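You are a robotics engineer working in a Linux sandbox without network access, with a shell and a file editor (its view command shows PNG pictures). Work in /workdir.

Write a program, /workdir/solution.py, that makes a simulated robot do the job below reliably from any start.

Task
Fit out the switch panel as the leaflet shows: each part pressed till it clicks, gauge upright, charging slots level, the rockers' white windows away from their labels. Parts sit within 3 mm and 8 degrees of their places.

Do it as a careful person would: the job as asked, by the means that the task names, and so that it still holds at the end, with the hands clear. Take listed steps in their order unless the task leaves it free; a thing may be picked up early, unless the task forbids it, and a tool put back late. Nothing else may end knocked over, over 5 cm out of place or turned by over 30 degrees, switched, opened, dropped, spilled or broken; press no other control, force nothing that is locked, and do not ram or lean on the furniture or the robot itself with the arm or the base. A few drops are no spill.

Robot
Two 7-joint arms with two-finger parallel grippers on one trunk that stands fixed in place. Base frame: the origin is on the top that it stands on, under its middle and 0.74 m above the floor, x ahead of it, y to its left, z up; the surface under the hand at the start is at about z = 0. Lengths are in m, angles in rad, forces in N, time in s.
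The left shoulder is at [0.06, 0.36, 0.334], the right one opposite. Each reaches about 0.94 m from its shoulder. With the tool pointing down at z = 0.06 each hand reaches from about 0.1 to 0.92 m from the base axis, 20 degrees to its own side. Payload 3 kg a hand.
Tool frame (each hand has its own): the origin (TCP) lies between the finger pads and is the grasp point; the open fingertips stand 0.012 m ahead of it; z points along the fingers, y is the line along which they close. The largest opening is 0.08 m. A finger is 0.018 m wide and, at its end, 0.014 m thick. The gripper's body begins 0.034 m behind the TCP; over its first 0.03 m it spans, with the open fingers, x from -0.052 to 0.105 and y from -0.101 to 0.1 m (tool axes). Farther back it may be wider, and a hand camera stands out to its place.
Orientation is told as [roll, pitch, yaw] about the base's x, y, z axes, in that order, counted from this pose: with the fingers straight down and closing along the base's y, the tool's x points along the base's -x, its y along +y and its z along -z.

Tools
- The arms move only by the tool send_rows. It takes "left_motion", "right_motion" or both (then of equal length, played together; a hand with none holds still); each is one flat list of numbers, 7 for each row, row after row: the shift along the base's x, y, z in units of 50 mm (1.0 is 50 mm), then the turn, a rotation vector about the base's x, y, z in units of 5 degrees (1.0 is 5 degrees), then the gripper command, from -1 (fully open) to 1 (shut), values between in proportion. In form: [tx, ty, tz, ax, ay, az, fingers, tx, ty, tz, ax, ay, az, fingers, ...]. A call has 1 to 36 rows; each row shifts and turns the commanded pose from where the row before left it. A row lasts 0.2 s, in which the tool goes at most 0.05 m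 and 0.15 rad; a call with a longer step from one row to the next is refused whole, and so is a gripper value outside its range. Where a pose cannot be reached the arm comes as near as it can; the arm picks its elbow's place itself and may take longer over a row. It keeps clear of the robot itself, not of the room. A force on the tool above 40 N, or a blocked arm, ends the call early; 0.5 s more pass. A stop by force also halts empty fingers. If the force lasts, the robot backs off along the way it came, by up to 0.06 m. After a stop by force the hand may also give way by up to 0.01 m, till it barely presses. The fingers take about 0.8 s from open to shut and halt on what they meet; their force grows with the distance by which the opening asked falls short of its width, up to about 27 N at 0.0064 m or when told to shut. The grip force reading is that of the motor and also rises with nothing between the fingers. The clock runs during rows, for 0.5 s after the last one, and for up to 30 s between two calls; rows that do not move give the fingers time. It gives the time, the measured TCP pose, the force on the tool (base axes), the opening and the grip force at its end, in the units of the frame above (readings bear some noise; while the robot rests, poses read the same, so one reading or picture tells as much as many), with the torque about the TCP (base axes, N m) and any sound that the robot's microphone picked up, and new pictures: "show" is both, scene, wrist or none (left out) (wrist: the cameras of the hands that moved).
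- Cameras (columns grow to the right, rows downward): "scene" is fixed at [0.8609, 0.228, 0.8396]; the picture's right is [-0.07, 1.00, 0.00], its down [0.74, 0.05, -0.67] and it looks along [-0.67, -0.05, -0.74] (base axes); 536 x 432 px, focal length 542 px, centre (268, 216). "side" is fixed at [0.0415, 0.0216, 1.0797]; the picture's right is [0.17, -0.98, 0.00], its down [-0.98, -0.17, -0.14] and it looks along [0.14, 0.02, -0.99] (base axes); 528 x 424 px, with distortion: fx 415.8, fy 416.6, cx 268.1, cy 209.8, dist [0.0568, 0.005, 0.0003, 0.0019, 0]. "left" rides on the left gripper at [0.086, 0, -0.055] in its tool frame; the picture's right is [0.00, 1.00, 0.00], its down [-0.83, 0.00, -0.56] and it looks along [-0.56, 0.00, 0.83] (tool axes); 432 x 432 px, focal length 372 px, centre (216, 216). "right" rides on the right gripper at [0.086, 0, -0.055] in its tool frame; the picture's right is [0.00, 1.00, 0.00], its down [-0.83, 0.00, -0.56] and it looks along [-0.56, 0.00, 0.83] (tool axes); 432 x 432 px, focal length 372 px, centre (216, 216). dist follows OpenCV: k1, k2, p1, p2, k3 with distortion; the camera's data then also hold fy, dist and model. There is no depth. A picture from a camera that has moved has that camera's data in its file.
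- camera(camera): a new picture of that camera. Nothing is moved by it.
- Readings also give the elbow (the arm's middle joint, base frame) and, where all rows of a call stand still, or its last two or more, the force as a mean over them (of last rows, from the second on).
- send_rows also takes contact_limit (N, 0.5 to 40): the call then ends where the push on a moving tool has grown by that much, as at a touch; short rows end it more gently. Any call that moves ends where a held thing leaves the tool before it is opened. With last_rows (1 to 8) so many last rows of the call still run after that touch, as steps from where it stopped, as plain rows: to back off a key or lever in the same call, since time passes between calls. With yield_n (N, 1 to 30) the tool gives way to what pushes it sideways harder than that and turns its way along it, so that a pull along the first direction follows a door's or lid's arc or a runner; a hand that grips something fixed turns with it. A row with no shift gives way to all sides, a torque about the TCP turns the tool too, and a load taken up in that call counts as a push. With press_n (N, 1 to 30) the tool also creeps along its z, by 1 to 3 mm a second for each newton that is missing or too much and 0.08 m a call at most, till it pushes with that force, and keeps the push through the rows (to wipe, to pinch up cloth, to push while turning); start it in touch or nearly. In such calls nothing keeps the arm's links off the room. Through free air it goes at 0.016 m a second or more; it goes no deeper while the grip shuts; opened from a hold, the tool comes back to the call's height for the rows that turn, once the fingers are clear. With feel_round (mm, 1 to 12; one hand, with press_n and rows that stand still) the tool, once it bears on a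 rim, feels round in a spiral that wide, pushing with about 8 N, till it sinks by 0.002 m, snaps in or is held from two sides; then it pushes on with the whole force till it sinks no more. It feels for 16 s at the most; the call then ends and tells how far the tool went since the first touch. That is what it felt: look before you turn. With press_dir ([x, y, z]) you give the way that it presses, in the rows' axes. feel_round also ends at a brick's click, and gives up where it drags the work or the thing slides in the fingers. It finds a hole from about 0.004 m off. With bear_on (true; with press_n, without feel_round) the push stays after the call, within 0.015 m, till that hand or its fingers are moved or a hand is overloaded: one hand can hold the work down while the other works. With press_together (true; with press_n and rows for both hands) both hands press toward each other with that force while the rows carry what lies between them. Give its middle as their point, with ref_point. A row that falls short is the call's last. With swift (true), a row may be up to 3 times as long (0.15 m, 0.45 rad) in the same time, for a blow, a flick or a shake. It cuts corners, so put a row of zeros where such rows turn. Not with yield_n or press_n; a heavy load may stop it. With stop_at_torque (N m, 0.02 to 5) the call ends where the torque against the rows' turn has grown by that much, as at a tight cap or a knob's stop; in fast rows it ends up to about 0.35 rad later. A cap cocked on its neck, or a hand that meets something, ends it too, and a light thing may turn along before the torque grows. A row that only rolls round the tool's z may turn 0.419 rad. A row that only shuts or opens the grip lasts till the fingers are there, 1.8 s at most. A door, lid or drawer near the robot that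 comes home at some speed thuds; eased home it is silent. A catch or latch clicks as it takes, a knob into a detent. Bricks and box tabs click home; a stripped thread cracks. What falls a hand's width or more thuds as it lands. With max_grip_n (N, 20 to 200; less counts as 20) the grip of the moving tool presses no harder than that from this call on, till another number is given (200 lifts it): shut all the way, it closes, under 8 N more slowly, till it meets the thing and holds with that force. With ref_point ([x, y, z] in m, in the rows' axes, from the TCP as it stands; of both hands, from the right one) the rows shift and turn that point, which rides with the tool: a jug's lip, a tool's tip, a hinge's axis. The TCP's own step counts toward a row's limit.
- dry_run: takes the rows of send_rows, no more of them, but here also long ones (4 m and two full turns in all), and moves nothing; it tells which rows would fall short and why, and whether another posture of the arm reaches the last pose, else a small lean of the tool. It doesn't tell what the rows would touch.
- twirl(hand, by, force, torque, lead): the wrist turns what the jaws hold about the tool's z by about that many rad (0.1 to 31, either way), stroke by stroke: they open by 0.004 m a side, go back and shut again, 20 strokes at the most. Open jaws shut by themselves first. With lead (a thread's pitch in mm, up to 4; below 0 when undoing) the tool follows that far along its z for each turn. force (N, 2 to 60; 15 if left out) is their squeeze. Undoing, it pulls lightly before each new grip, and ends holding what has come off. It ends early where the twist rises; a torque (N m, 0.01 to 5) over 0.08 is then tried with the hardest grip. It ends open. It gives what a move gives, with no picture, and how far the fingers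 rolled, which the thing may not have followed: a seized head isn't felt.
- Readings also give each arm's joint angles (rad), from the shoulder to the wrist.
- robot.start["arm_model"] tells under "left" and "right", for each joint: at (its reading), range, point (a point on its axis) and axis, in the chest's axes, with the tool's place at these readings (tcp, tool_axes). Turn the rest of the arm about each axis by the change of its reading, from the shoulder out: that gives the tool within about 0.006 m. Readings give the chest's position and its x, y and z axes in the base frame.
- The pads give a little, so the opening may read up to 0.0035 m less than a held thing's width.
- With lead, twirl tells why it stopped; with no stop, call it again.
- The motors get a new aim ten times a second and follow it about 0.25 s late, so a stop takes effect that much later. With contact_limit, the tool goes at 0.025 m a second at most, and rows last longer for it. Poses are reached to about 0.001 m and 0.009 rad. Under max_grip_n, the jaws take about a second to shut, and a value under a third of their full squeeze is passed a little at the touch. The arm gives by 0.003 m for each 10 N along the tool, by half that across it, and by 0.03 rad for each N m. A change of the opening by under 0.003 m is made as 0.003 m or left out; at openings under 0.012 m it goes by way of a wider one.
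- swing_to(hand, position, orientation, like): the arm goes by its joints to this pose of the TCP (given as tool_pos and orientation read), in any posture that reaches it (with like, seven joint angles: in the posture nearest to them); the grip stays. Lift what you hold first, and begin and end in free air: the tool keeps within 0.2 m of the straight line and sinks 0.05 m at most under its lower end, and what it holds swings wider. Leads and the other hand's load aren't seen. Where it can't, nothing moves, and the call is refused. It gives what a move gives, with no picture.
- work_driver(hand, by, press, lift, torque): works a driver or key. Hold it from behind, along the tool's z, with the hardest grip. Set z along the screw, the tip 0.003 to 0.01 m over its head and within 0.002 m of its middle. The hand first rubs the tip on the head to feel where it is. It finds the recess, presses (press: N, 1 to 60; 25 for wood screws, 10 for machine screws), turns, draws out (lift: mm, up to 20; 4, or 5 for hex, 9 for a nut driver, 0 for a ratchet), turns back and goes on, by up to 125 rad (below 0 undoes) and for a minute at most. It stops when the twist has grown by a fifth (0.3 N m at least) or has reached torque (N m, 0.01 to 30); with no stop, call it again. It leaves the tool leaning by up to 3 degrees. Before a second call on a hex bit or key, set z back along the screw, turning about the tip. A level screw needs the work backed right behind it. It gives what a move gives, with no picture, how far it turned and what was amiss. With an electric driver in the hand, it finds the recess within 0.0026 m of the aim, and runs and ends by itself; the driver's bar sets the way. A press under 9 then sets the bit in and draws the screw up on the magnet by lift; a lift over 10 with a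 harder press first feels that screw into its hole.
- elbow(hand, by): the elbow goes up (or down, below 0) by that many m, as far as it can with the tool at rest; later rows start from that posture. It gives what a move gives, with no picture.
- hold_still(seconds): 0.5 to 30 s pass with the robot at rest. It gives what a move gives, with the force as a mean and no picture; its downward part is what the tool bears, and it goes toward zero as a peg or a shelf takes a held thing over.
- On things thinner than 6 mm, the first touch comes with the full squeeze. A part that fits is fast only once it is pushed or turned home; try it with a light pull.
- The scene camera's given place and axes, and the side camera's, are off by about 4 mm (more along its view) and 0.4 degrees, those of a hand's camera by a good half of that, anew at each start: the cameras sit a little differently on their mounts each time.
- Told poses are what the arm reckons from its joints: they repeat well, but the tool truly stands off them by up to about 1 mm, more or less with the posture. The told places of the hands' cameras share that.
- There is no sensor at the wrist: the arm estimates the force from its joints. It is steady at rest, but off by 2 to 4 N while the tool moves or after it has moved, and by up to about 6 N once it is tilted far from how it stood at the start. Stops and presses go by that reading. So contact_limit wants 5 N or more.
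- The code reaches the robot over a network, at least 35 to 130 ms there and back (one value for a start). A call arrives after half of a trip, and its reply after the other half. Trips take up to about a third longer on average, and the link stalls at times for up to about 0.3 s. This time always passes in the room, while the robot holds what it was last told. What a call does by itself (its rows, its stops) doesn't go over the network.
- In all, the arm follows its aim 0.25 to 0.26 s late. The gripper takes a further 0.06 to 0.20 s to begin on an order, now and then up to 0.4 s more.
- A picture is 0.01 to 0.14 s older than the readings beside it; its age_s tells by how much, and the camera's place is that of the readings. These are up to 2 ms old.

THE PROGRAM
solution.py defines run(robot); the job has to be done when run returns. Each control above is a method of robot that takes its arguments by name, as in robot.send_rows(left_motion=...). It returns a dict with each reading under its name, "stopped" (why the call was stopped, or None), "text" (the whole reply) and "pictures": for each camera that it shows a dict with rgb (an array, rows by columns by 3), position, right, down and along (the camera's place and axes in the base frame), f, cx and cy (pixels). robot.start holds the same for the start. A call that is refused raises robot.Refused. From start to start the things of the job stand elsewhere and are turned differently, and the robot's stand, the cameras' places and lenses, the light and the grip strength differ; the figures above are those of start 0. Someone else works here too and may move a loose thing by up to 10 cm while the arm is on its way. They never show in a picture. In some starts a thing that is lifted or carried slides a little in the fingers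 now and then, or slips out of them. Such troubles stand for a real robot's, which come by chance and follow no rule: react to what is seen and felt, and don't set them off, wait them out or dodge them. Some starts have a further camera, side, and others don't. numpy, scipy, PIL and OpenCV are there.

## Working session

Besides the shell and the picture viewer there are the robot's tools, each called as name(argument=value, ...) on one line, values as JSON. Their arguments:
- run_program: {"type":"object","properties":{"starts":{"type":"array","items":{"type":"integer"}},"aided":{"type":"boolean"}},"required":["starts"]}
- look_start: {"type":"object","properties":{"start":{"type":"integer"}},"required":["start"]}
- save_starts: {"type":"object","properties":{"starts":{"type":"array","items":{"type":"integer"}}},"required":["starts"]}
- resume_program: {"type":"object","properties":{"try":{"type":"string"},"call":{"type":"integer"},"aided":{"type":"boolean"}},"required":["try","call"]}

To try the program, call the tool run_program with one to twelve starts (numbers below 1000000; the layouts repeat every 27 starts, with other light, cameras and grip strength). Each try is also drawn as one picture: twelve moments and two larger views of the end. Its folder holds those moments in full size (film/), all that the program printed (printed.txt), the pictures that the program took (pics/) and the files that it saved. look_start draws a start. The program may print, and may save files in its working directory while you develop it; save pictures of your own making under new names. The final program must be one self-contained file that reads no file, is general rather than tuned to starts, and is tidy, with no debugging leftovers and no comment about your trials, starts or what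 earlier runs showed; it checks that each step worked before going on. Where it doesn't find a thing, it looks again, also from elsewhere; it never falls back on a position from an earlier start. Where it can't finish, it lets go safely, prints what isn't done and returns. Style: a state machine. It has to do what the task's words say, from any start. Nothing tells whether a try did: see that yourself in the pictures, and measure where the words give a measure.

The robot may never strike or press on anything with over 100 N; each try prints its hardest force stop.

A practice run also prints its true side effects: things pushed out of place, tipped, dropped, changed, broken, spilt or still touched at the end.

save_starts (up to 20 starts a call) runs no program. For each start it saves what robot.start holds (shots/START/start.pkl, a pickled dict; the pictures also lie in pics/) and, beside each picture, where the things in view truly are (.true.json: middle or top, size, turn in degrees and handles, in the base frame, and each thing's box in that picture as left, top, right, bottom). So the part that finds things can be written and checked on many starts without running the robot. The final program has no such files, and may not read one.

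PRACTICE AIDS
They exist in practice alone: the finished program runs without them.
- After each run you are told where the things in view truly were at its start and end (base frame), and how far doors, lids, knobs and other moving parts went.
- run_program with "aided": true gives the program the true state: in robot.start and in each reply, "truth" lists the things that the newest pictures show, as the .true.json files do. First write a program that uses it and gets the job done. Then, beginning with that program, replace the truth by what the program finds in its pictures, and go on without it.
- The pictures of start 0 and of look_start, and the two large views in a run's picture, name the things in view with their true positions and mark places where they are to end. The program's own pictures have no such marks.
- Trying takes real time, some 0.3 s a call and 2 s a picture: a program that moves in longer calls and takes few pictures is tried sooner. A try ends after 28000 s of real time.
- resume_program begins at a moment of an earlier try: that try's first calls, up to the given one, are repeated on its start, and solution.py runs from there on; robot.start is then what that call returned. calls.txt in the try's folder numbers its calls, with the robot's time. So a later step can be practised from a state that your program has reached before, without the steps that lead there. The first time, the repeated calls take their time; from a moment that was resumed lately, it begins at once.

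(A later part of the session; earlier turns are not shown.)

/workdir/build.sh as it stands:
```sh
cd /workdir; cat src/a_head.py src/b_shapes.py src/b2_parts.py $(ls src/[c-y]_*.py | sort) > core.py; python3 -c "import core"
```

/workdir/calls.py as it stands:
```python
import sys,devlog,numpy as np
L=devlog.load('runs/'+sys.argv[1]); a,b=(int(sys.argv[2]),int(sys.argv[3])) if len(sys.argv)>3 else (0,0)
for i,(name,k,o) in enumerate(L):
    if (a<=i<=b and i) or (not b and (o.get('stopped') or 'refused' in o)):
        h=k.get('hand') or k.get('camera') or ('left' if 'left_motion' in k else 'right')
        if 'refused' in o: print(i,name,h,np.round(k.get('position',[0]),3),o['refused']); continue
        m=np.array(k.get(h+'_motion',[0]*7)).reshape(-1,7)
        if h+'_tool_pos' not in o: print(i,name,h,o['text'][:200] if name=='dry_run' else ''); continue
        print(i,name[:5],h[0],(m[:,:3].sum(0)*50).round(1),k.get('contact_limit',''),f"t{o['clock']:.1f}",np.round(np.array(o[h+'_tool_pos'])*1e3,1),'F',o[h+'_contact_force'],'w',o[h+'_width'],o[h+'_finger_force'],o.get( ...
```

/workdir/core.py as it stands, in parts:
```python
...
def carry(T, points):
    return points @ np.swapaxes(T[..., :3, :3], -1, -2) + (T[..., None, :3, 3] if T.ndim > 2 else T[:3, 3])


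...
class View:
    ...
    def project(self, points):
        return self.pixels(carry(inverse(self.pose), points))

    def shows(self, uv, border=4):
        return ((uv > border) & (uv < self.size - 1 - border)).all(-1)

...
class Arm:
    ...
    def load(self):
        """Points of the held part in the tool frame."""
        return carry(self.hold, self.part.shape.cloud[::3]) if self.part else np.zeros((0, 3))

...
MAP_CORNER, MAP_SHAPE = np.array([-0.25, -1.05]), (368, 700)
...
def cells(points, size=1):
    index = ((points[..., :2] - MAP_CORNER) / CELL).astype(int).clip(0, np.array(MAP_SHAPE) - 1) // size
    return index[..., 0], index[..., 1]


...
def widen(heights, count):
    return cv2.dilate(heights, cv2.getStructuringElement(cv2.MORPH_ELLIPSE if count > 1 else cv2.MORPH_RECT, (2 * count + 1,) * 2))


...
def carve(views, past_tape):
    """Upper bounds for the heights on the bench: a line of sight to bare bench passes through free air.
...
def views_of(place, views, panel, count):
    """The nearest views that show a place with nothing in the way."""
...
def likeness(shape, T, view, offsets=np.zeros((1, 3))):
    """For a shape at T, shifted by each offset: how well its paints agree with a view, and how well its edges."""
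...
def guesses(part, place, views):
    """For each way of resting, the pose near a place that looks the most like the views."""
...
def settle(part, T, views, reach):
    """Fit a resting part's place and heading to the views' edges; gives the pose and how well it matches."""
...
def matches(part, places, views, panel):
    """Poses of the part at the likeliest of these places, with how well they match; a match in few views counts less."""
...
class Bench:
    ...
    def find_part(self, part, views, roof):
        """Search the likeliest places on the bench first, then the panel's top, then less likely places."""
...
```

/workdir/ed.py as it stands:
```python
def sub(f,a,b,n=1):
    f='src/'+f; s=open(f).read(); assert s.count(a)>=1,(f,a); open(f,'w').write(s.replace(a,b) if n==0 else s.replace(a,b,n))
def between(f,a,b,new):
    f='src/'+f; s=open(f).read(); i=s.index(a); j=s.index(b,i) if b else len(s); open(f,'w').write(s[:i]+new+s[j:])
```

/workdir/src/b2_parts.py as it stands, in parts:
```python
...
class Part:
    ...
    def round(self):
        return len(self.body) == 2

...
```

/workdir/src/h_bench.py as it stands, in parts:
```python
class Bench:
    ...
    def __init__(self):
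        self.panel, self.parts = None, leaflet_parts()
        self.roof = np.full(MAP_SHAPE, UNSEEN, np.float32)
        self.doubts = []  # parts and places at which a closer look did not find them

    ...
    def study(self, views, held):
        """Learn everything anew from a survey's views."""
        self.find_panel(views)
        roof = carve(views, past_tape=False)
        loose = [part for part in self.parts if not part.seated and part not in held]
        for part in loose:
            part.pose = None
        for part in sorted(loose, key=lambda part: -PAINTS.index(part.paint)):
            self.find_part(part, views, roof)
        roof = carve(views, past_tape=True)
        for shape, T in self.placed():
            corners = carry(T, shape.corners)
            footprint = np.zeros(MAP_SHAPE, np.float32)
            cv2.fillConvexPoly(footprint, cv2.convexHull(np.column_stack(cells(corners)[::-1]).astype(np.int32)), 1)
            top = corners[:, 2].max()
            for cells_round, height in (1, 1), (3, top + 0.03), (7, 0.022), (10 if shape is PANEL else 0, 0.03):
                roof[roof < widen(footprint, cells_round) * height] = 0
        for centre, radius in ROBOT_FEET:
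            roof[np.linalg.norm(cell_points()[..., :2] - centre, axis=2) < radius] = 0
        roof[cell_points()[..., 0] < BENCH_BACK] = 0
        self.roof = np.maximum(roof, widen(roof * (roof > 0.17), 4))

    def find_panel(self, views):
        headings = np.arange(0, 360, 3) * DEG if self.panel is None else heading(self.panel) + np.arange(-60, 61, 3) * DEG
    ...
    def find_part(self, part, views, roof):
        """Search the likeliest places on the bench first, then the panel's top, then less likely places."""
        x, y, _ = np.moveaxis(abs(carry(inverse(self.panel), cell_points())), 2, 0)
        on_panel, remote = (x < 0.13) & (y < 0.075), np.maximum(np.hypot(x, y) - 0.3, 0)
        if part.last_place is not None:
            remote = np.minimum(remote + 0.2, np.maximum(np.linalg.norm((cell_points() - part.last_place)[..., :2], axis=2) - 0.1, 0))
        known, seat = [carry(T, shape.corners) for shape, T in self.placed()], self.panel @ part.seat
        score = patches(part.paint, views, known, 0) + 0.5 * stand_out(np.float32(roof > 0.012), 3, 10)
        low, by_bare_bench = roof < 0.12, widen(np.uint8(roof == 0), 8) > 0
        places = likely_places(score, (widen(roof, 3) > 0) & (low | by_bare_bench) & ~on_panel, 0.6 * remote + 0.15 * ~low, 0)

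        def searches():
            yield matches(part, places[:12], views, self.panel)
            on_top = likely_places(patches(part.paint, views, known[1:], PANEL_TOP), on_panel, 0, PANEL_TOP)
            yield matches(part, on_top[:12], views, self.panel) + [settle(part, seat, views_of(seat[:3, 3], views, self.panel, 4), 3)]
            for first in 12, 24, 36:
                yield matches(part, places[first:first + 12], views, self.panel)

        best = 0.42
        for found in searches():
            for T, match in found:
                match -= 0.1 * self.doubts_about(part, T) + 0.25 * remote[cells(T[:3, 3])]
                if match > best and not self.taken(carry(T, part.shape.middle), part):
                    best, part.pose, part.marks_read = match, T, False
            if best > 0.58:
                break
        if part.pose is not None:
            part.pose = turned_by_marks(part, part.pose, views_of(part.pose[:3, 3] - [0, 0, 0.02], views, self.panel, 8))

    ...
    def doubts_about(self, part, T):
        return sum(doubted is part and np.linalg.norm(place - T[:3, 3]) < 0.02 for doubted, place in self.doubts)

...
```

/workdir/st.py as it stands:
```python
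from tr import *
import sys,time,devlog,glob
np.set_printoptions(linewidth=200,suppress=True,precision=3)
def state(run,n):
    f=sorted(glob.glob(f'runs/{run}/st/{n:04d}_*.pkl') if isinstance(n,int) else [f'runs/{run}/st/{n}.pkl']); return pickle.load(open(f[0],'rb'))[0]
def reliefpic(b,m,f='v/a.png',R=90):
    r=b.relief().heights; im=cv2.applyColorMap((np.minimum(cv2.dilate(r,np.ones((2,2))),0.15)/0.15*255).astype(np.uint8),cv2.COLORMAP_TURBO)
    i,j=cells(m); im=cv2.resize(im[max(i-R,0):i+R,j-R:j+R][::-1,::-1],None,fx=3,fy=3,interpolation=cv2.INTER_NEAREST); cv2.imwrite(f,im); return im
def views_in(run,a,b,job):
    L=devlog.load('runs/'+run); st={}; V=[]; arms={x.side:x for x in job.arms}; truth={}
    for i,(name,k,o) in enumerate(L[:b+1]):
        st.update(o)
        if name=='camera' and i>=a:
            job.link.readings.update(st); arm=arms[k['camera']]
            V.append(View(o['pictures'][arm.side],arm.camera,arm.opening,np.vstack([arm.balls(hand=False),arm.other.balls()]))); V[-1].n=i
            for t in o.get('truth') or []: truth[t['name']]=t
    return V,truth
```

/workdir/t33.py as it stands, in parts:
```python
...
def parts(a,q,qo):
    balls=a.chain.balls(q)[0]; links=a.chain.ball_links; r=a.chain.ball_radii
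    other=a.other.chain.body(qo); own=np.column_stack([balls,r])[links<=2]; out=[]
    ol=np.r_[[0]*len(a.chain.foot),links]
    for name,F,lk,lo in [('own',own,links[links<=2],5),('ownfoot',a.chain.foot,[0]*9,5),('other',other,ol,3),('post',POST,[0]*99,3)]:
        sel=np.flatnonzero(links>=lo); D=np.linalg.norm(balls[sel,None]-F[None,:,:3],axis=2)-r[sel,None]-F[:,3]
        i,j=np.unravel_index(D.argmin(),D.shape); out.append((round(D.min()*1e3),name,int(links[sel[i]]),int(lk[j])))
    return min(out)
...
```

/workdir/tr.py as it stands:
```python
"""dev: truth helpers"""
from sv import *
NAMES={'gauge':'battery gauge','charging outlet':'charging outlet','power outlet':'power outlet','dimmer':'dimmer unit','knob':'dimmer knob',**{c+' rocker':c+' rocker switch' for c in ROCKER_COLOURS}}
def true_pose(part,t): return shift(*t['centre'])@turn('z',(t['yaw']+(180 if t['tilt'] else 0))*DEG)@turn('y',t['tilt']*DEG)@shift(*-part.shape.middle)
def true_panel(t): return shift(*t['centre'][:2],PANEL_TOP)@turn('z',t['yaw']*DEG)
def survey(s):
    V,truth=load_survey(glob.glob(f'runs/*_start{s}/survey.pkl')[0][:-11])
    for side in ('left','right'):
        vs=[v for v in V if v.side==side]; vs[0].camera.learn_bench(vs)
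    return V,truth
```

```bash
cd /workdir && grep -n "power" runs/035_start59/trace.txt | cut -c1-200 | head -40; grep -n -A12 "slipped" runs/035_start59/trace.txt | cut -c1-160; ls runs/035_start59/film
```

```text
42:132 t=203/311 approach [power outlet] left body 13.6
43:141 t=221/325 inspect [power outlet]
44:      fit power  m 0.65 moved [ 0.7 -1.6  0.1] [-0.2 -0.2 -0.6] truth-err [ 1.2 -0.5  0.2] tilt 82/82 yaw -49/131.0
45:142 t=221/327 pick [power outlet] left body 13.6
46:148 t=230/335 decide [power outlet]
47:148 t=230/336 hold_out [power outlet] right head 1.2
48:   !! the power outlet slipped out of the left hand
49:163 t=246/356 recover [power outlet]
50:163 t=246/357 survey [power outlet]
51:249 t=366/517 choose [power outlet]
52:   !! the power outlet is not in sight
53:249 t=366/517 recover [power outlet]
54:249 t=366/517 survey [power outlet]
55:331 t=514/677 choose [power outlet]
56:   !! the power outlet is not in sight
57:331 t=514/677 recover [power outlet]
58:331 t=514/677 survey [power outlet]
59:412 t=654/844 choose [power outlet]
60:   !! the power outlet is not in sight
61:412 t=654/844 recover [power outlet]
62:412 t=654/844 survey [power outlet]
63:493 t=799/1009 choose [power outlet]
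64:   !! the power outlet is not in sight
65:493 t=799/1009 recover [power outlet]
66:493 t=799/1009 survey [power outlet]
67:574 t=940/1156 choose [power outlet]
68:   !! the power outlet is not in sight
69:574 t=940/1156 recover [power outlet]
70:574 t=940/1156 survey [power outlet]
71:653 t=1072/1295 choose [power outlet]
72:   !! the power outlet is not in sight
73:653 t=1072/1295 recover [power outlet]
74:653 t=1072/1295 survey [power outlet]
75:733 t=1210/1430 choose [power outlet]
76:   !! the power outlet is not in sight
77:733 t=1210/1430 recover [power outlet]
78:733 t=1210/1430 survey [power outlet]
79:818 t=1347/1575 choose [power outlet]
80:   !! the power outlet is not in sight
81:818 t=1347/1575 recover [power outlet]
48:   !! the power outlet slipped out of the left hand
49-163 t=246/356 recover [power outlet]
50-163 t=246/357 survey [power outlet]
51-249 t=366/517 choose [power outlet]
52-   !! the power outlet is not in sight
53-249 t=366/517 recover [power outlet]
54-249 t=366/517 survey [power outlet]
55-331 t=514/677 choose [power outlet]
56-   !! the power outlet is not in sight
57-331 t=514/677 recover [power outlet]
58-331 t=514/677 survey [power outlet]
59-412 t=654/844 choose [power outlet]
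60-   !! the power outlet is not in sight
00_0s.png
01_38s.png
02_76s.png
03_142s.png
04_206s.png
05_287s.png
06_356s.png
07_547s.png
08_764s.png
09_973s.png
10_1164s.png
11_1347s.png
```

View /workdir/runs/035_start59/film.png

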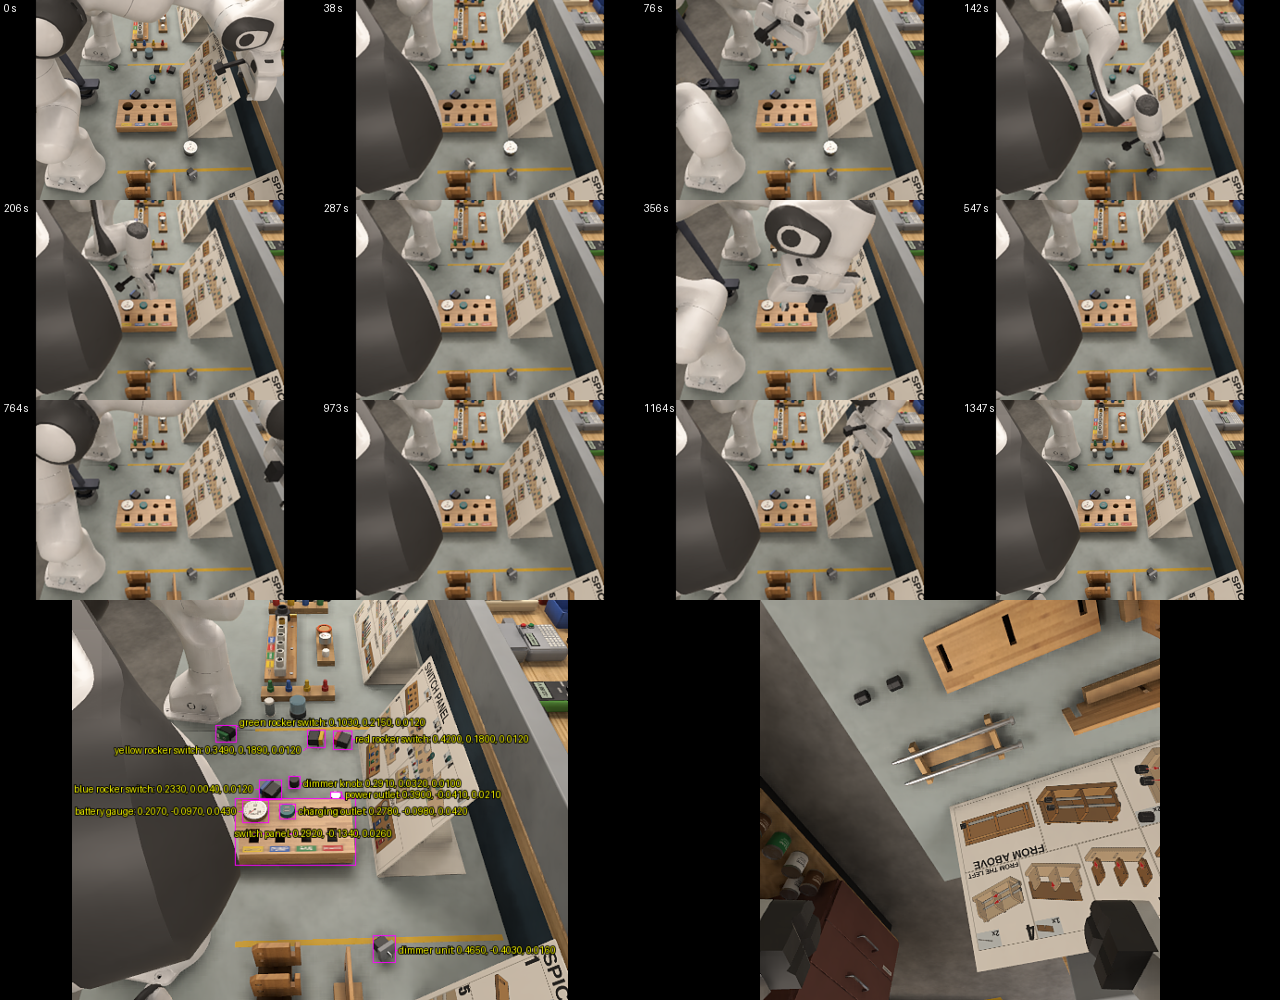

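```bash
cd /workdir && export OPENBLAS_NUM_THREADS=1 && cat src/b2_parts.py | sed -n 1,135p; cat > t97.py <<'E'
from st import *
job=state('035_start59','0249_choose'); p=job.bench.parts[2]
V,truth=views_in('035_start59',163,249,job); t=truth['power outlet']; print(t, p.last_place, len(V))
c=np.array(t['centre']); ims=[]
for v in V:
    u=v.project(c)
    if v.shows(u,30):
        x,y=np.round(u).astype(int); ims.append(cv2.resize(v.rgb[y-30:y+30,x-30:x+30,::-1].astype(np.uint8),None,fx=3,fy=3,interpolation=cv2.INTER_CUBIC))
while len(ims)%6: ims.append(ims[0]*0)
cv2.imwrite('v/a.png',np.vstack([np.hstack(ims[i:i+6]) for i in range(0,len(ims),6)]))
E
python3 t97.py
```

```text
# ==================================================================================== the hand

CAMERA_MOUNT = shift(0.086, 0, -0.055) @ turn("y", -34.25 * DEG) @ turn("z", 90 * DEG)
TIP = 12 * MM  # how far the fingertips stand ahead of the tool's origin
WIDEST = 80 * MM


class Fingertips:
    """The clean edges of the fully opened black fingertips, in the tool frame. They tell how the camera sits."""
    LINES = MM * np.array([[(9, 41.75, 9), (9, 48.1, 9.05)], [(-9, 41.25, -5.7), (-9, 48.1, -5.9)], [(9, 49.25, 7.4), (9, 49.45, -4.9)],
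                           [(7, 47.6, -6.9), (-7, 47.5, -6.9)], [(-9, 40.4, -5.9), (-9, 40.15, 0)]])

    def outline(self, eye):
        starts, ends = np.vstack([self.LINES, self.LINES * [1, -1, 1]]).transpose(1, 0, 2)
        return np.linspace(starts, ends, 8).reshape(-1, 3), np.tile(unit(ends - starts), (8, 1))


def hand_boxes(opening):
    """Low and high corners of the hand's boxes in the tool frame; the last four are the fingers."""
    half = opening / 2 / MM
    boxes = [[(-32, -102, -126), (32, 102, -34)], [(-52, -25, -75), (-30, 25, -34)],
             [(65, -22, -85), (108, 22, -34)], [(30, -22, -126), (80, 22, -60)]]
    for wide, thick, back, front in [(10.5, 27, -34, -8), (9, 15, -8, 12)]:
        boxes += [[(-wide, half, back), (wide, half + thick, front)], [(-wide, -half - thick, back), (wide, -half, front)]]
    return MM * np.array(boxes)


@functools.lru_cache(None)
def hand_points(opening_mm):
    """Points on the hand's body and on its fingers, in the tool frame."""
    clouds = []
    for (low, high), spacing in zip(hand_boxes(opening_mm * MM), [10 * MM] * 4 + [5 * MM] * 4):
        grid = np.stack(np.meshgrid(*[np.linspace(a, b, 2 + int((b - a) / spacing)) for a, b in zip(low, high)]), -1).reshape(-1, 3)
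        clouds.append(grid[((grid == low) | (grid == high)).any(1)])
    return np.vstack(clouds[:4]), np.vstack(clouds[4:])


@functools.lru_cache(None)
def hand_solids(opening_mm):
    return [Solid(None, [(z, *(high - low)[:2] / 2) for z in (low[2], high[2])], (low + high)[:2] / 2)
            for low, high in hand_boxes(opening_mm * MM) / MM]


def hand_gap(points, opening):
    """The least distance of points, given in the tool frame, from the hand."""
    low, high = hand_boxes(opening).transpose(1, 0, 2)[:, :, None]
    return np.linalg.norm(np.maximum(np.maximum(low - points, points - high), 0), axis=2).min()


# ======================================================================== the panel and its parts

HUES = {"red": 0, "blue": 121, "teal": 178, "green": -144, "yellow": -78, "wood": -53}  # in degrees, of the tints
PAINTS = ["black", "grey", "white", *HUES]
PANEL_TOP = 51 * MM
ROCKER_COLOURS = ["red", "green", "blue", "yellow"]
ROCKER_COLUMNS = [-84, -28, 28, 84]
ROCKER_ROW, LABEL_ROW, ROUND_ROW = -28, -63, 36

# The panel's frame: origin in the middle of its top, x along it, y from the labels to the round holes.
PANEL = Shape(
    Solid("wood", [(-51, 130, 75), (0, 130, 75)]),
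    Solid("black", [(0.05, 24.1)], (-86, ROUND_ROW)), Solid("black", [(0.05, 14.1)], (-15, ROUND_ROW)),
    Solid("black", [(0.05, 12.6)], (40, ROUND_ROW)), Solid("black", [(0.05, 12.1, 12.1)], (96, ROUND_ROW)),
    *[Solid("black", [(0.05, 10.6, 18.6)], (x, ROCKER_ROW)) for x in ROCKER_COLUMNS],
    *[Solid(None, [(0.05, 21.75, 7.2)], (x, LABEL_ROW)) for x in ROCKER_COLUMNS], spacing=2.5 * MM, lowest_edge=-MM)


@dataclass(eq=False)
class Grasp:
    tool: np.ndarray  # the tool's pose in the part's frame
    width: float
    kind: str  # "head": fit for seating the part, "body": for handing it over, "rough": only for shifting it on the bench
    cost: float


@dataclass(eq=False)
class Part:
    """A part's frame has z along its axis and its origin on the face that comes to rest on the seat."""
    name: str
    paint: str  # the paint by which it is spotted
    shape: Shape
    head: tuple  # where it is held for seating, in mm: the fingertips' height, then radius or half x and half y
    body: tuple  # where else it is held: the lower end's height, then the same
    seat: np.ndarray = None  # its place in the panel's frame
    turns: tuple = (0,)  # the turns in degrees about its axis by which it may be seated
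    depth: float = None  # how far it travels into its seat
    marks: tuple = None  # what tells its turn: 1 for light or -1 for dark marks, the face's height and strokes, in mm
    pose: np.ndarray = None  # where it rests; None while it is held or lost
    last_place: np.ndarray = None  # where it was when it got lost
    marks_read: bool = False
    seated: bool = False

    @property
    def round(self):
        return len(self.body) == 2

    @property
    def has_stem(self):
        """Whether it goes into a hole; if not, it has a bore that goes onto a shaft."""
        return self.shape.corners[:, 2].min() < 0

    def rests(self):
        """The poses in which it can lie on the bench, but for place and heading."""
        tilts = np.arange(0, 360, 0.5) * DEG
        rests = []
        for roll in (0,) if self.body[1] == self.body[-1] else (0, 90 * DEG):
            poses = turn("y", tilts) @ turn("z", roll) @ shift(*-self.shape.cloud.mean(0))
            heights = -carry(poses, self.shape.corners)[..., 2].min(1)
            steady = np.flatnonzero(heights == ndimage.minimum_filter1d(heights, 61, mode="wrap"))
            for index in steady[tilts[steady] <= np.pi]:
                if roll == 0 or 0 < tilts[index] < np.pi:
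                    rests.append(shift(z=heights[index]) @ poses[index])
        return rests

    def grasps(self):
        """The proper ways to hold it: by the head from above, and across the body."""
        grasps = []
        for roll in range(0, 360, 10 if self.round else 90):
            about = turn("z", roll * DEG)
            head_width, body_width = (2 * MM * (zone[1] if roll % 180 else zone[-1]) for zone in (self.head, self.body))
            for pitch in np.array([0, -9, 9, -18, 18, -27, 27]) * DEG:
                height = self.head[0] * MM + TIP * np.cos(pitch) + 9 * MM * abs(np.sin(pitch))
                grasps.append(Grasp(about @ shift(z=height) @ turn("y", pitch) @ DOWN, head_width, "head", 5 * abs(pitch) + 20 * head_width))
            for pitch, flip in itertools.product(np.array([82, 70, 94, 106, 118, 130, 160, 180]) * DEG, (0, np.pi)):
                tool = about @ shift(z=(self.body[0] + 7.5) * MM) @ turn("y", pitch) @ shift(z=(8 if self.round else 10) * MM)
                grasps.append(Grasp(tool @ DOWN @ turn("z", flip), body_width, "body", 1.5 * abs(pitch - 85 * DEG)))
        return [grasp for grasp in grasps if hand_gap(carry(inverse(grasp.tool), self.shape.cloud), grasp.width + 3 * MM) > 0.3 * MM]

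    def rough_grasp(self, tool):
        """The grasp that the fingers get if they shut at about this pose, or None if they would glance off."""
        x, y, z = carry(inverse(tool), self.shape.cloud).T
        sure, possible = ((abs(x) < 8.5 * MM + more) & (z < TIP - 1.5 * MM + more) for more in (-2 * MM, 2 * MM))
        if sure.sum() > 20 and z.min() > -28 * MM:
{'name': 'power outlet', 'centre': [0.39, -0.041, 0.021], 'size': [0.033, 0.033, 0.041], 'yaw': 162.0, 'tilt': 180, 'foot_top_z': [0.0, 0.041]} [0.432 0.028 0.438] 30
```

View /workdir/v/a.png

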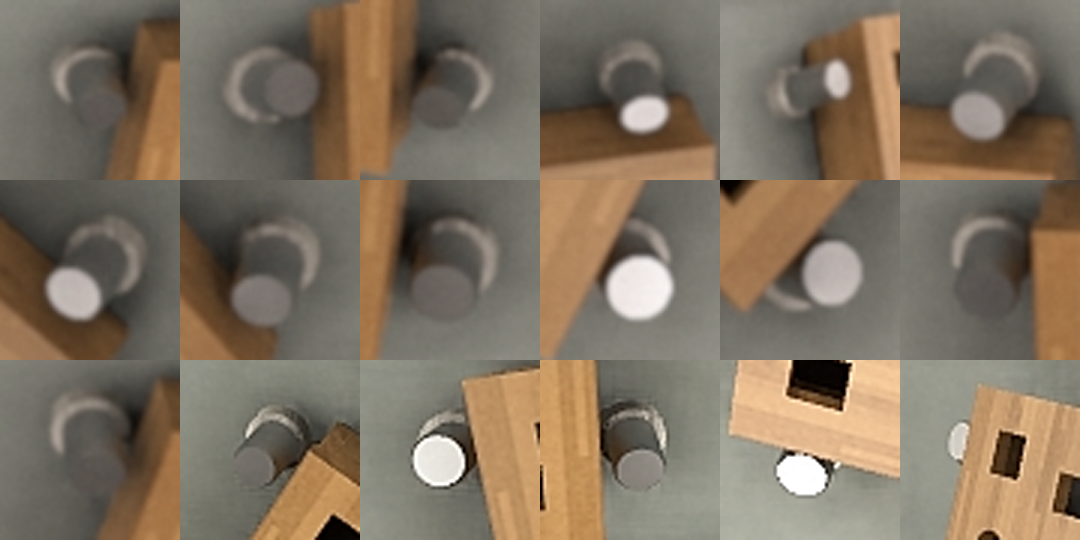

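```bash
cd /workdir && export OPENBLAS_NUM_THREADS=1 && sed -n 136,175p src/b2_parts.py; cat > t98.py <<'E'
from st import *
import core
job=state('035_start59','0249_choose'); b=job.bench; p=b.parts[2]
V,truth=views_in('035_start59',163,249,job); t=truth['power outlet']; c=np.array(t['centre'])
lp=core.likely_places
def spy(score,allowed,h,level):
    r=lp(score,allowed,h,level); d=np.linalg.norm((r-c)[:,:2],axis=1)
    print('level',level,'n',len(r),'nearest rank',d.argmin() if len(r) else None,d.min() if len(r) else None,'score at truth',score[cells(c)],allowed[cells(c)]); return r
core.likely_places=spy
roof=carve(V,False); b.find_part(p,V,roof); print(p.pose)
T=true_pose(p,t); vs=views_of(c*[1,1,0],V,b.panel,4); print([v.n for v in vs],[v.n for v in views_of(c*[1,1,0],V,b.panel,40)])
print(settle(p,T,vs,4)[1],[np.round(np.ravel(likeness(p.shape,T,v)),2) for v in V if v.shows(v.project(c),20)])
print([(round(s,2),np.round(carry(T,p.shape.middle)-c,3),round(T[2,2],2)) for s,T in guesses(p,c*[1,1,0],vs)])
print([(round(s,2),np.round(carry(T,p.shape.middle)-c,3),round(T[2,2],2)) for T,s in matches(p,[c*[1,1,0]],V,b.panel)])
i,j=cells(c);R=40; cv2.imwrite('v/a.png',cv2.resize(cv2.applyColorMap((np.minimum(roof,0.1)/0.1*255).astype(np.uint8),cv2.COLORMAP_TURBO)[i-R:i+R,j-R:j+R][::-1,::-1],None,fx=5,fy=5,interpolation=0))
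E
python3 t98.py; sed -n '/^class View/,$p' src/d_view.py
```

```text
            low, high = y[possible].min(), y[possible].max()
            slope = max(y[sure].min() - low, high - y[sure].max()) / (4 * MM)
            if slope < (0.35 if self.round else 0.55) and high - low < WIDEST - 10 * MM:
                return Grasp(tool @ shift(y=(low + high) / 2), high - low, "rough", 5 * slope + 3 * ramp(TIP - z[sure].min(), 9 * MM, 4 * MM))


def stem(paint, length, *half, lead=2.4):
    """The piece of a part that goes through the panel, with a tapered lead."""
    return Solid(paint, [(-length, *np.subtract(half, 0.7 * lead)), (lead - length, *half), (0, *half)])


def leaflet_parts():
    """The parts in the leaflet's order. The rockers get their seats when the labels have been read."""
    any_turn = tuple(range(0, 360, 15))
    ticks = [21 * np.array([np.cos(angle), np.sin(angle)] * 2) for angle in np.linspace(-45, 225, 21) * DEG]
    needle, figures = (2, 2, -14, -14), [(-2, 9, -2, 14), (2, 9, 2, 14), (7.5, -9, 7.5, -5), (12, -9, 12, -5), (-8, -13, 8, -13)]
    slots, window = [(-6, y, 6, y) for y in (-4.7, 4.7)], [(-5, y, 5, y) for y in (9, 11, 13)]
    gauge = Shape(stem("black", 28, 23.95, lead=2.85), Solid("grey", [(0, 28), (8.5, 28), (11.2, 26.4)]), Solid("white", [(11.25, 24.05)]))
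    charging = Shape(stem("black", 30, 14.05), Solid("teal", [(0, 18), (9.2, 18), (11.2, 16.6)]))
    power = Shape(stem("grey", 30, 12.6), Solid("white", [(0, 16.55), (10.55, 16.55)]), Solid(None, [(10.6, 10.25)]))
    dimmer = Shape(stem("black", 22.35, 12.1, 12.1), Solid("grey", [(0, 16.9, 16.9), (8.75, 16.9, 16.9)]),
                   Solid("grey", [(8.75, 2.95), (20.3, 2.95), (21.75, 1.5)]))
    knob = Shape(Solid("black", [(0, 12.9), (17.9, 12.9), (20, 11.4)]))
    parts = [
        Part("gauge", "white", gauge, (3, 28), (-28, 24), shift(-86 * MM, ROUND_ROW * MM), (0,), 28 * MM, (-1, 11.2, [needle, *ticks, *figures])),
        Part("charging outlet", "teal", charging, (3, 18), (-30, 14), shift(-15 * MM, ROUND_ROW * MM), (0, 180), 30 * MM, (1, 11.2, slots)),
        Part("power outlet", "white", power, (3, 16.6), (-30, 12.6), shift(40 * MM, ROUND_ROW * MM), any_turn, 30 * MM),
        Part("dimmer", "black", dimmer, (2.7, 17, 17), (-22.4, 12.1, 12.1), shift(96 * MM, ROUND_ROW * MM), (0, 90, 180, 270), 22.4 * MM),
        Part("knob", "black", knob, (7, 12.9), (-5, 12.9), shift(96 * MM, ROUND_ROW * MM, 9.5 * MM), any_turn, 12 * MM)]
    for colour in ROCKER_COLOURS:
        rocker = Shape(stem("black", 26.5, 10.5, 18.7), Solid("black", [(0, 12.9, 21.9), (3.55, 12.9, 21.9)]),
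                       Solid(colour, [(3.55, 8.9, 16.85), (4.55, 10.5, 18.45), (13.65, 10.5, 18.45), (14.8, 9.35, 17.3)]))
        parts.append(Part(colour + " rocker", colour, rocker, (6, 10.5, 18.45), (-26.5, 10.5, 18.7), depth=26.5 * MM, marks=(1, 14.8, window)))
    return parts


level 0 n 159 nearest rank 9 0.0035355339059326436 score at truth 0.4242143 True
level 0.051000000000000004 n 5 nearest rank 3 0.15577066476073087 score at truth 0.0764673 False
None
[206, 208, 204, 226] [206, 208, 204, 226, 202, 213, 175, 200, 215, 198, 233, 182, 224, 173, 185, 192]
0.308130127790407 [array([0.52, 0.33]), array([0.64, 0.36]), array([0.53, 0.31]), array([0.61, 0.36]), array([0.53, 0.16]), array([0.5 , 0.46]), array([0.51, 0.47]), array([0.53, 0.37]), array([0.57, 0.33]), array([0.53, 0.25]), array([0.55, 0.21]), array([0.52, 0.36]), array([0.53, 0.31]), array([0.49, 0.29]), array([0.57, 0.25]), array([0.47, 0.4 ]), array([0.27, 0.09]), array([0.11, 0.18])]
[(np.float64(0.06), array([ 0.006,  0.   , -0.001]), np.float64(1.0)), (np.float64(0.07), array([-0.003, -0.004, -0.006]), np.float64(0.14)), (np.float64(0.14), array([-0.   ,  0.   , -0.001]), np.float64(-1.0))]
[(np.float64(0.32), array([ 0.   , -0.001, -0.001]), np.float64(-1.0)), (np.float64(0.17), array([-0.003, -0.004, -0.006]), np.float64(0.14)), (np.float64(0.11), array([ 0.006,  0.   , -0.001]), np.float64(1.0))]
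class View:
    """A picture from a hand's camera, and the robot's body as it stood then."""

    def __init__(self, picture, camera, opening, robot_balls=np.zeros((0, 4))):
        self.camera, self.opening, self.robot_balls = camera, opening, robot_balls
        self.focal = np.array([picture["f"], picture.get("fy", picture["f"])])
        self.centre = np.array([picture["cx"], picture["cy"]]) - 0.5
        self.rgb = np.ascontiguousarray(picture["rgb"])
        if picture.get("dist") is not None:
            K = np.array([[self.focal[0], 0, self.centre[0]], [0, self.focal[1], self.centre[1]], [0, 0, 1]])
            self.rgb = cv2.undistort(self.rgb, K, np.array(picture["dist"], float))
        axes = np.column_stack([picture["right"], picture["down"], picture["along"]])
        self.told = pose(picture["position"], Rotation.from_matrix(axes).as_matrix())
        self.tool = self.told @ inverse(CAMERA_MOUNT)
        self.size = np.array(self.rgb.shape[1::-1])
        self.smooth = cv2.GaussianBlur(np.float32(self.rgb), (0, 0), 0.7)

    @property
    def pose(self):
        return self.told @ self.camera.mount

    def pixels(self, points):
        """Pixel places of points given in the camera's frame."""
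        return points[..., :2] / np.maximum(points[..., 2:], 1e-3) * self.focal + self.centre

    def project(self, points):
        return self.pixels(carry(inverse(self.pose), points))

    def shows(self, uv, border=4):
        return ((uv > border) & (uv < self.size - 1 - border)).all(-1)

    def silhouette(self, clouds):
        """A mask of the convex outlines of clouds given in the base frame."""
        mask = np.zeros(self.size[::-1], np.uint8)
        for cloud in clouds:
            cv2.fillConvexPoly(mask, cv2.convexHull(self.project(cloud).clip(-3000, 3000).round().astype(np.int32)), 1)
        return mask

    def unblocked(self):
        """1 where the robot does not hide the bench."""
        fingers = [carry(self.tool, np.array(list(itertools.product(*zip(low - MM, high + MM))))) for low, high in hand_boxes(self.opening)[4:]]
        blocked = self.silhouette(fingers) > 0
        rays = unit(np.dstack([(np.indices(self.size).T - self.centre) / self.focal, np.ones(self.size[::-1])]))[::2, ::2]
        centres = carry(inverse(self.pose), self.robot_balls[:, :3])
        distances = np.linalg.norm(centres, axis=1)
        cosines = np.sqrt(np.maximum(1 - (self.robot_balls[:, 3] / distances) ** 2, 0))
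        behind = (np.float32(rays) @ np.float32(unit(centres).T) > cosines).any(2)
        return 1 - (blocked | (cv2.resize(behind.astype(np.uint8), self.size.tolist()) > 0)).astype(np.float32)

    def blocks(self, points):
        """Which points, given in the camera's frame, the robot may hide."""
        return sample(self.unblocked, self.pixels(points)) < 0.9

    def screen(self, things=()):
        """A test for which points, given in the camera's frame, lie behind the fingers or behind things (solids, pose)."""
        things = [(hand_solids(round(self.opening / MM))[4:], self.tool), *things]
        placed = [(solid, inverse(T) @ self.pose) for solids, T in things for solid in solids]
        return lambda points: np.any([solid.hides(carry(C, points), C[:3, 3]) for solid, C in placed], 0)

    def tints(self):
        """Each pixel's tint relative to the bench in this picture's light."""
        values = tints(self.rgb) - self.camera.bench_tint
        bench = (np.hypot(values[..., 0], values[..., 1]) < 0.025) & (abs(values[..., 2]) < 0.7)
        values[..., 2] -= np.median(np.r_[values[bench, 2], np.zeros(3000)])
        return values

    def paints(self):
        """For each of the PAINTS, how well each pixel agrees with it, from 0 to 100."""
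        red, blue, light = np.moveaxis(self.tints(), 2, 0)
        strength, hue = np.hypot(red - 0.04, blue), np.arctan2(blue, red - 0.04)
        coloured = ramp(strength, 0.08, 0.2)
        other = 1 - ramp(np.hypot(red, blue), 0.04, 0.02) * ramp(light, -0.9, -0.6) * ramp(light, 0.35, 0.2)
        shares = [other * ramp(light, -0.3, -0.7), other * (1 - coloured) * ramp(light, -1.1, -0.7), other * (1 - coloured) * ramp(light, -0.2, 0.2)]
        shares += [coloured * ramp(abs(wrap(hue - angle * DEG)), 22 * DEG, 10 * DEG) for angle in HUES.values()]
        return (100 * np.array(shares)).astype(np.uint8)

    def paint(self, name):
        return self.paints[PAINTS.index(name)] / np.float32(100)

    def grain(self):
        """The direction of the edges near each pixel, as a complex number of twice their angle."""
        slope = (cv2.Sobel(self.smooth, -1, 1, 0) + 1j * cv2.Sobel(self.smooth, -1, 0, 1)) / 8
        return ndimage.gaussian_filter(-(slope ** 2).sum(2) / ((abs(slope) ** 2).sum(2) + 80), 1.2)

    def bare_bench(self):
        """255 where the picture surely shows nothing but the bench."""
        red, blue, light = np.moveaxis(self.tints(), 2, 0)
        light = cv2.morphologyEx(light, cv2.MORPH_CLOSE, np.ones((5, 5)))
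        even = np.hypot(cv2.Sobel(light, -1, 1, 0), cv2.Sobel(light, -1, 0, 1)) < 0.3
        bench = (np.hypot(red, blue) < 0.03) & (light > -0.9) & (light < 0.36) & (self.smooth.max(2) < 248)
        bench = cv2.morphologyEx(bench.astype(np.uint8), cv2.MORPH_CLOSE, np.ones((3, 3))) * even * self.unblocked.astype(np.uint8)
        _, labels, stats, _ = cv2.connectedComponentsWithStats(cv2.erode(bench, np.ones((3, 3)), borderValue=0), connectivity=4)
        return np.uint8(255) * ((stats[:, cv2.CC_STAT_AREA] > 400)[labels] & (labels > 0))

    def homography(self, height):
        """From the map's cells at a height to the pixels."""
        K = np.array([[self.focal[0], 0, self.centre[0]], [0, self.focal[1], self.centre[1]], [0, 0, 1]])
        cell_to_point = np.array([[0, CELL, MAP_CORNER[0] + CELL / 2], [CELL, 0, MAP_CORNER[1] + CELL / 2], [0, 0, height], [0, 0, 1]])
        return K @ inverse(self.pose)[:3] @ cell_to_point

    def on_map(self, image, height):
        """An image of this view laid out on the map's cells at a height."""
        H = self.homography(height)
        laid = cv2.warpPerspective(image, H, MAP_SHAPE[::-1], flags=cv2.INTER_LINEAR | cv2.WARP_INVERSE_MAP)
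        laid[H[2, 0] * np.arange(MAP_SHAPE[1]) + H[2, 1] * np.arange(MAP_SHAPE[0])[:, None] + H[2, 2] < 0] = 0
        return laid

    def edge_points(self, shape, C, hidden):
        """A shape's visible edge points, their pixels and their normals; C is its pose in the camera."""
        points, directions = shape.outline(inverse(C)[:3, 3])
        uv = self.pixels(carry(C, points))
        along = self.pixels(carry(C, points + MM * directions)) - uv
        normals = unit(along)[:, ::-1] * [1, -1]
        lengths = np.linalg.norm(along, axis=1)
        keep = self.shows(uv) & (lengths > 0.3 * np.median(lengths))
        keep &= ~hidden(carry(C, points))
        return points[keep], uv[keep], normals[keep]

    def nearest_edges(self, uv, normals, reach):
        """How far along its normal the picture's edge lies from each pixel place, and how strong it is."""
        steps = np.arange(-reach - 1, reach + 1.01, 0.5)
        across = normals[:, ::-1] * [1, -1]
        places = uv[:, None, None] + steps[:, None, None] * normals[:, None, None] + np.array([-1, 0, 1])[:, None] * across[:, None, None]
        profile = sample(self.smooth, places).mean(2)
        slope = np.linalg.norm(profile[:, 2:] - profile[:, :-2], axis=2)
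        before, middle, after = slope[:, :-2], slope[:, 1:-1], slope[:, 2:]
        peaks = np.where((middle >= before) & (middle > after), middle, 0)
        best = (np.sqrt(peaks) * np.exp(-0.5 * (steps[2:-2] / reach) ** 2)).argmax(1)
        before, middle, after, strength = (values[np.arange(len(uv)), best] for values in (before, middle, after, peaks))
        between_steps = np.clip(0.5 * (before - after) / np.minimum(before - 2 * middle + after, -1e-6), -0.5, 0.5)
        return steps[2:-2][best] + 0.5 * between_steps, strength


@dataclass
class Sighting:
    """A shape in a view. `place` turns the unknowns of a fit into the shape's pose in the camera's frame."""
    view: View
    shape: Shape
    place: object
    hidden: object = lambda points: np.zeros(len(points), bool)


def refine(sightings, sigmas, reaches=(4, 3, 2, 2, 1.5), start=None):
    """Fit the unknowns (expected: 0, give or take sigmas) so that the shapes' edges lie on the pictures' edges.

    Gives the unknowns and, for each sighting, the share of its edge points that found their edge.
    """
    sigmas = np.asarray(sigmas, float)
    x = np.zeros(len(sigmas)) if start is None else np.array(start, float)
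    shares = np.zeros(len(sightings))
    for reach in reaches:
        rows, misses, weights, owners = [], [], [], []
        for index, s in enumerate(sightings):
            C = s.place(x)
            points, uv, normals = s.view.edge_points(s.shape, C, s.hidden)
            if len(points) < 8:
                continue
            miss, strength = s.view.nearest_edges(uv, normals, reach)
            moved = np.array([s.place(x + 1e-5 * change) for change in np.eye(len(x))])
            rows.append(((s.view.pixels(carry(moved, points)) - uv) * normals).sum(2).T / 1e-5)
            misses.append(miss)
            weights.append(strength ** 2 / (strength ** 2 + 8.0 ** 2) * min(1, 120 / len(points)))
            owners.append(np.full(len(points), index))
            shares[index] = np.mean((abs(miss) < 1) & (strength > 3))
        if not rows:
            break
        J, miss, weight = np.vstack(rows), np.concatenate(misses), np.concatenate(weights)
        step = np.zeros(len(x))
        for _ in range(5):
            w = weight / (1 + ((miss - J @ step) / (0.3 * reach)) ** 2) ** 2 / 0.6 ** 2
            step = np.linalg.solve(J.T @ (J * w[:, None]) + np.diag(sigmas ** -2), J.T @ (w * miss) - x / sigmas ** 2)
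        x += step
    return x, shares
```

```bash
cd /workdir && export OPENBLAS_NUM_THREADS=1 && python3 - <<'E'
from ed import *
sub('h_bench.py','''        self.doubts = []  # parts''','''        self.once_free = np.zeros(MAP_SHAPE, bool)  # where nothing but the parts can be
        self.doubts = []  # parts''')
sub('h_bench.py','''        self.roof = np.maximum(roof, widen(roof * (roof > 0.17), 4))
''','''        self.roof = np.maximum(roof, widen(roof * (roof > 0.17), 4))
        self.once_free |= widen(roof, 2) == 0
''')
sub('h_bench.py','''        """Search the likeliest places on the bench first, then the panel's top, then less likely places."""''',
'''        """Search the likeliest places on the bench first, then the panel's top, then less likely places.

        A poorer match will do at a place that has been free before, and after searches in vain.
        """''')
sub('h_bench.py','''        known, seat = [carry''','''        handicap = 0.25 * remote - 0.12 * (self.once_free & ~on_panel)
        known, seat = [carry''')
sub('h_bench.py','''0.6 * remote + 0.15 * ~low, 0)''','''2.4 * handicap + 0.15 * ~low, 0)''')
sub('h_bench.py','''        best = 0.42
''','''        best = 0.42 - 0.04 * min(part.searches_in_vain, 3)
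''')
sub('h_bench.py','''0.1 * self.doubts_about(part, T) + 0.25 * remote[cells(T[:3, 3])]''','''0.1 * self.doubts_about(part, T) + handicap[cells(carry(T, part.shape.middle))]''')
sub('h_bench.py','''            if best > 0.58:
                break
''','''            if best > 0.58 + 0.12 * self.once_free.any():
                break
        part.searches_in_vain += part.pose is None
''')
sub('b2_parts.py','''    marks_read: bool = False
''','''    searches_in_vain: int = 0
    marks_read: bool = False
''')
E
sh build.sh; cat > t99.py <<'E'
from st import *
job=state('035_start59','0163_survey'); b=job.bench
b.once_free=widen(b.roof,2)==0
pickle.dump((job,'survey'),open('v/0163_survey.pkl','wb'))
for a,z in (163,249),(249,331),(331,412):
    job=pickle.load(open('v/0163_survey.pkl','rb'))[0]; b=job.bench; j2=state('035_start59',f'{z:04d}_choose')
    V,truth=views_in('035_start59',a,z,j2); t0=time.time(); b.study(V,[])
    print([(p.name[:5],None if p.pose is None else round(1e3*np.linalg.norm(carry(p.pose,p.shape.middle)-truth[NAMES[p.name]]['centre']))) for p in b.parts if not p.seated],time.time()-t0)
E
python3 t99.py; echo /workdir/v/0163_survey.pkl > resume.txt; sed -n 160,166p runs/035_start59/calls.txt
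```

```text
[('power', 2), ('dimme', 1), ('knob', 1), ('red r', 1), ('green', 1), ('blue ', 1), ('yello', 2)] 57.78355622291565
[('power', None), ('dimme', 1), ('knob', 1), ('red r', 1), ('green', 2), ('blue ', 1), ('yello', 2)] 45.4049551486969
[('power', 2), ('dimme', 1), ('knob', 1), ('red r', 1), ('green', 3), ('blue ', 2), ('yello', 1)] 42.98475503921509
160 254.8 s swing_to
161 256.9 s swing_to
162 256.9 s camera
163 258.4 s swing_to
164 258.5 s camera
165 260.4 s swing_to
166 260.5 s camera
```

```bash
cd /workdir && sed -n 148,160p runs/035_start59/calls.txt; python3 calls.py 035_start59 158 166 | cut -c1-200; for s in 56 54 55 57; do echo == $s; grep -B7 '!!' runs/035_start$s/trace.txt | cut -c1-170; done
```

```text
148 230.2 s send_rows
149 233.4 s swing_to
150 234.9 s send_rows
151 237.1 s send_rows
152 238.5 s send_rows
153 240.0 s send_rows
154 241.8 s swing_to
155 243.9 s swing_to
156 246.2 s swing_to
157 247.8 s swing_to
158 250.5 s swing_to
159 252.9 s swing_to
160 254.8 s swing_to
158 send_ r [-64.2 -30.8 -56.7]  t238.5 [ 285.1 -738.3  559.5] F [0.5, 1.9, -1.8] w 0.0801 0.0  
159 swing_to right [ 0.213 -0.754  0.503] it found no way there; nothing moved
160 send_ r [-71.8 -15.5 -57. ]  t240.0 [ 213.6 -754.   502.4] F [-0.4, 0.0, -0.3] w 0.0801 0.1  
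161 swing l [0 0 0]  t241.8 [ 381.4 -289.3  298.8] F [-0.1, -0.5, -0.3] w 0.0237 32.0  
162 swing l [0 0 0]  t243.9 [428.  -76.2 432.5] F [-2.0, 0.2, 0.1] w 0.0237 31.6  
163 swing l [0 0 0]  t246.2 [432.1  27.5 437.5] F [1.6, 2.2, 0.2] w 0.0 21.5 thud stopped (left hand): the held thing left the tool; the commanded pose 
164 swing r [0 0 0]  t247.8 [ 213.8 -754.4  502.6] F [0.7, 2.4, -0.7] w 0.0801 0.0  
165 swing l [0 0 0]  t250.5 [514.1 462.7 469.7] F [0.9, 0.3, 0.4] w 0.0 22.2  
166 swing l [0 0 0]  t252.9 [212.8 754.  503.8] F [0.9, 0.3, 0.7] w 0.0 21.8  
== 56
      fit chargi m 1.00 moved [ 0.4  0.3 -0.3] [-0.   0.1  0.7] truth-err [-0.1 -0.9 -0.7] tilt 0/0 yaw -67/113.0
142 t=242/347 pick [charging outlet] right head 3.0
148 t=251/354 decide [charging outlet]
148 t=251/354 carry_to_seat [charging outlet] right head 2.1
151 t=254/359 sight [charging outlet]
      fit chargi m 0.99 moved [-0.5 -1.1 -0.5] [-0.5 -0.  -0. ] truth-err [ 0.1 -0.6  0.6] tilt 1/1 yaw -90/91.0
      fit panel m 1.00 moved [0.1 0.2 0.8] [-0.1 -0.1 -0.1] truth-err [-0.4 -1.   0.4] tilt 0/0 yaw -90/-90.0
   !! the charging outlet cannot be seated as it is held
152 t=254/360 recover [charging outlet]
153 t=256/362 decide [charging outlet]
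153 t=256/362 carry_to_seat [charging outlet] right head 2.1
159 t=265/373 sight [charging outlet]
      fit chargi m 0.96 moved [-0.8  1.9 -0.2] [-0.   0.1 -0.3] truth-err [-1.2 -0.4 -0.4] tilt 0/0 yaw 90/-90.0
      fit panel m 0.97 moved [-0.1 -0.4  0.6] [ 0.1 -0.1  0.1] truth-err [-0.7 -0.9  0.1] tilt 0/0 yaw -90/-90.0
   !! the charging outlet cannot be seated as it is held
160 t=265/374 recover [charging outlet]
161 t=267/376 decide [charging outlet]
161 t=267/376 carry_to_seat [charging outlet] right head 6.0
167 t=276/387 sight [charging outlet]
      fit chargi m 0.98 moved [ 0.3 -1.8 -0.1] [ 0.1 -0.1 -0. ] truth-err [ 0.5 -1.   0.2] tilt 0/0 yaw -90/91.0
      fit panel m 0.97 moved [-0.1  0.5  0.9] [-0.2 -0.1 -0.1] truth-err [-0.3 -0.8  0.6] tilt 0/0 yaw -90/-90.0
   !! the charging outlet cannot be seated as it is held
== 54
323 t=499/647 check [knob]
      fit panel m 0.95 moved [0.  0.2 0.1] [-0.1 -0.   0. ] truth-err [-0.4 -1.  -0.3] tilt 0/0 yaw 179/179.0
      fit knob m 1.00 moved [-0.1 -0.4  0.3] [ 0.1 -0.1  0. ] truth-err [-0.8 -0.3  0.9] tilt 0/0 yaw 179/-126.0
325 t=501/650 choose [knob]
325 t=501/654 approach [red rocker] right rough 1.8
332 t=516/665 inspect [red rocker]
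      fit red ro m 0.03 moved [-0.3 -0.8  0. ] [-0.   0.   2.2] truth-err [29.5 45.8  0.3] tilt 85/84 yaw 137/-41.0
   !! the red rocker is not where it was
--
709 t=1126/1364 inspect [yellow rocker]
      fit yellow m 0.98 moved [ 0.   2.  -0.2] [ 0.2 -0.  -0.1] truth-err [-1.6  1.1  0.1] tilt 84/84 yaw 118/-60.0
710 t=1126/1366 pick [yellow rocker] left body 16.6
716 t=1135/1374 decide [yellow rocker]
716 t=1135/1375 hold_out [yellow rocker] right head 8.9
725 t=1149/1392 hand_over [yellow rocker]
      fit yellow m 0.76 moved [ 1.4 -0.2 -1.3] [ 0.3 -0.9  0.7] truth-err [-1.3  0.4  0.7] tilt 46/47 yaw -91/90.0
   !! the yellow rocker has to be handed over another way
== 55
143 t=215/298 lower [charging outlet]
144 t=221/305 press [charging outlet]
152 t=228/314 check [charging outlet]
      fit panel m 0.96 moved [ 0.1 -0.5  0.4] [-0.2 -0.1  0.1] truth-err [-0.6  1.   0.1] tilt 0/0 yaw -20/-20.0
      fit chargi m 0.81 moved [-0.6 -0.7 -1.1] [-0.2  0.2  0. ] truth-err [-1.   0.6 -1. ] tilt 0/0 yaw -20/-20.0
154 t=230/317 choose [charging outlet]
154 t=230/317 approach [power outlet] right rough 6.1
   !! no clear route for the right arm
--
576 t=836/1094 choose [blue rocker]
576 t=836/1096 approach [yellow rocker] right body 25.1
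585 t=854/1109 inspect [yellow rocker]
      fit yellow m 0.99 moved [ 0.2 -1.3 -0.5] [-0.1 -0.1 -0.1] truth-err [ 0.4 -0.8 -0.2] tilt 84/84 yaw 136/137.0
586 t=854/1110 pick [yellow rocker] right body 25.1
592 t=862/1118 decide [yellow rocker]
592 t=862/1119 hold_out [yellow rocker] left head 13.2
   !! the yellow rocker slipped out of the right hand
== 57
396 t=674/931 inspect [red rocker]
      fit red ro m 0.97 moved [-0.5 -1.1 -0.1] [-0.1  0.1  0.1] truth-err [-2.  -0.2  0.2] tilt 84/84 yaw -149/30.0
397 t=674/932 pick [red rocker] right body 16.2
403 t=683/940 decide [red rocker]
403 t=683/940 hold_out [red rocker] left head 7.9
412 t=697/958 hand_over [red rocker]
      fit red ro m 0.79 moved [ 0.1  0.8 -0.7] [ 0.2 -0.4 -0.4] truth-err [-0.8  0.6  1.5] tilt 52/52 yaw 89/-91.0
   !! the red rocker has to be handed over another way
```

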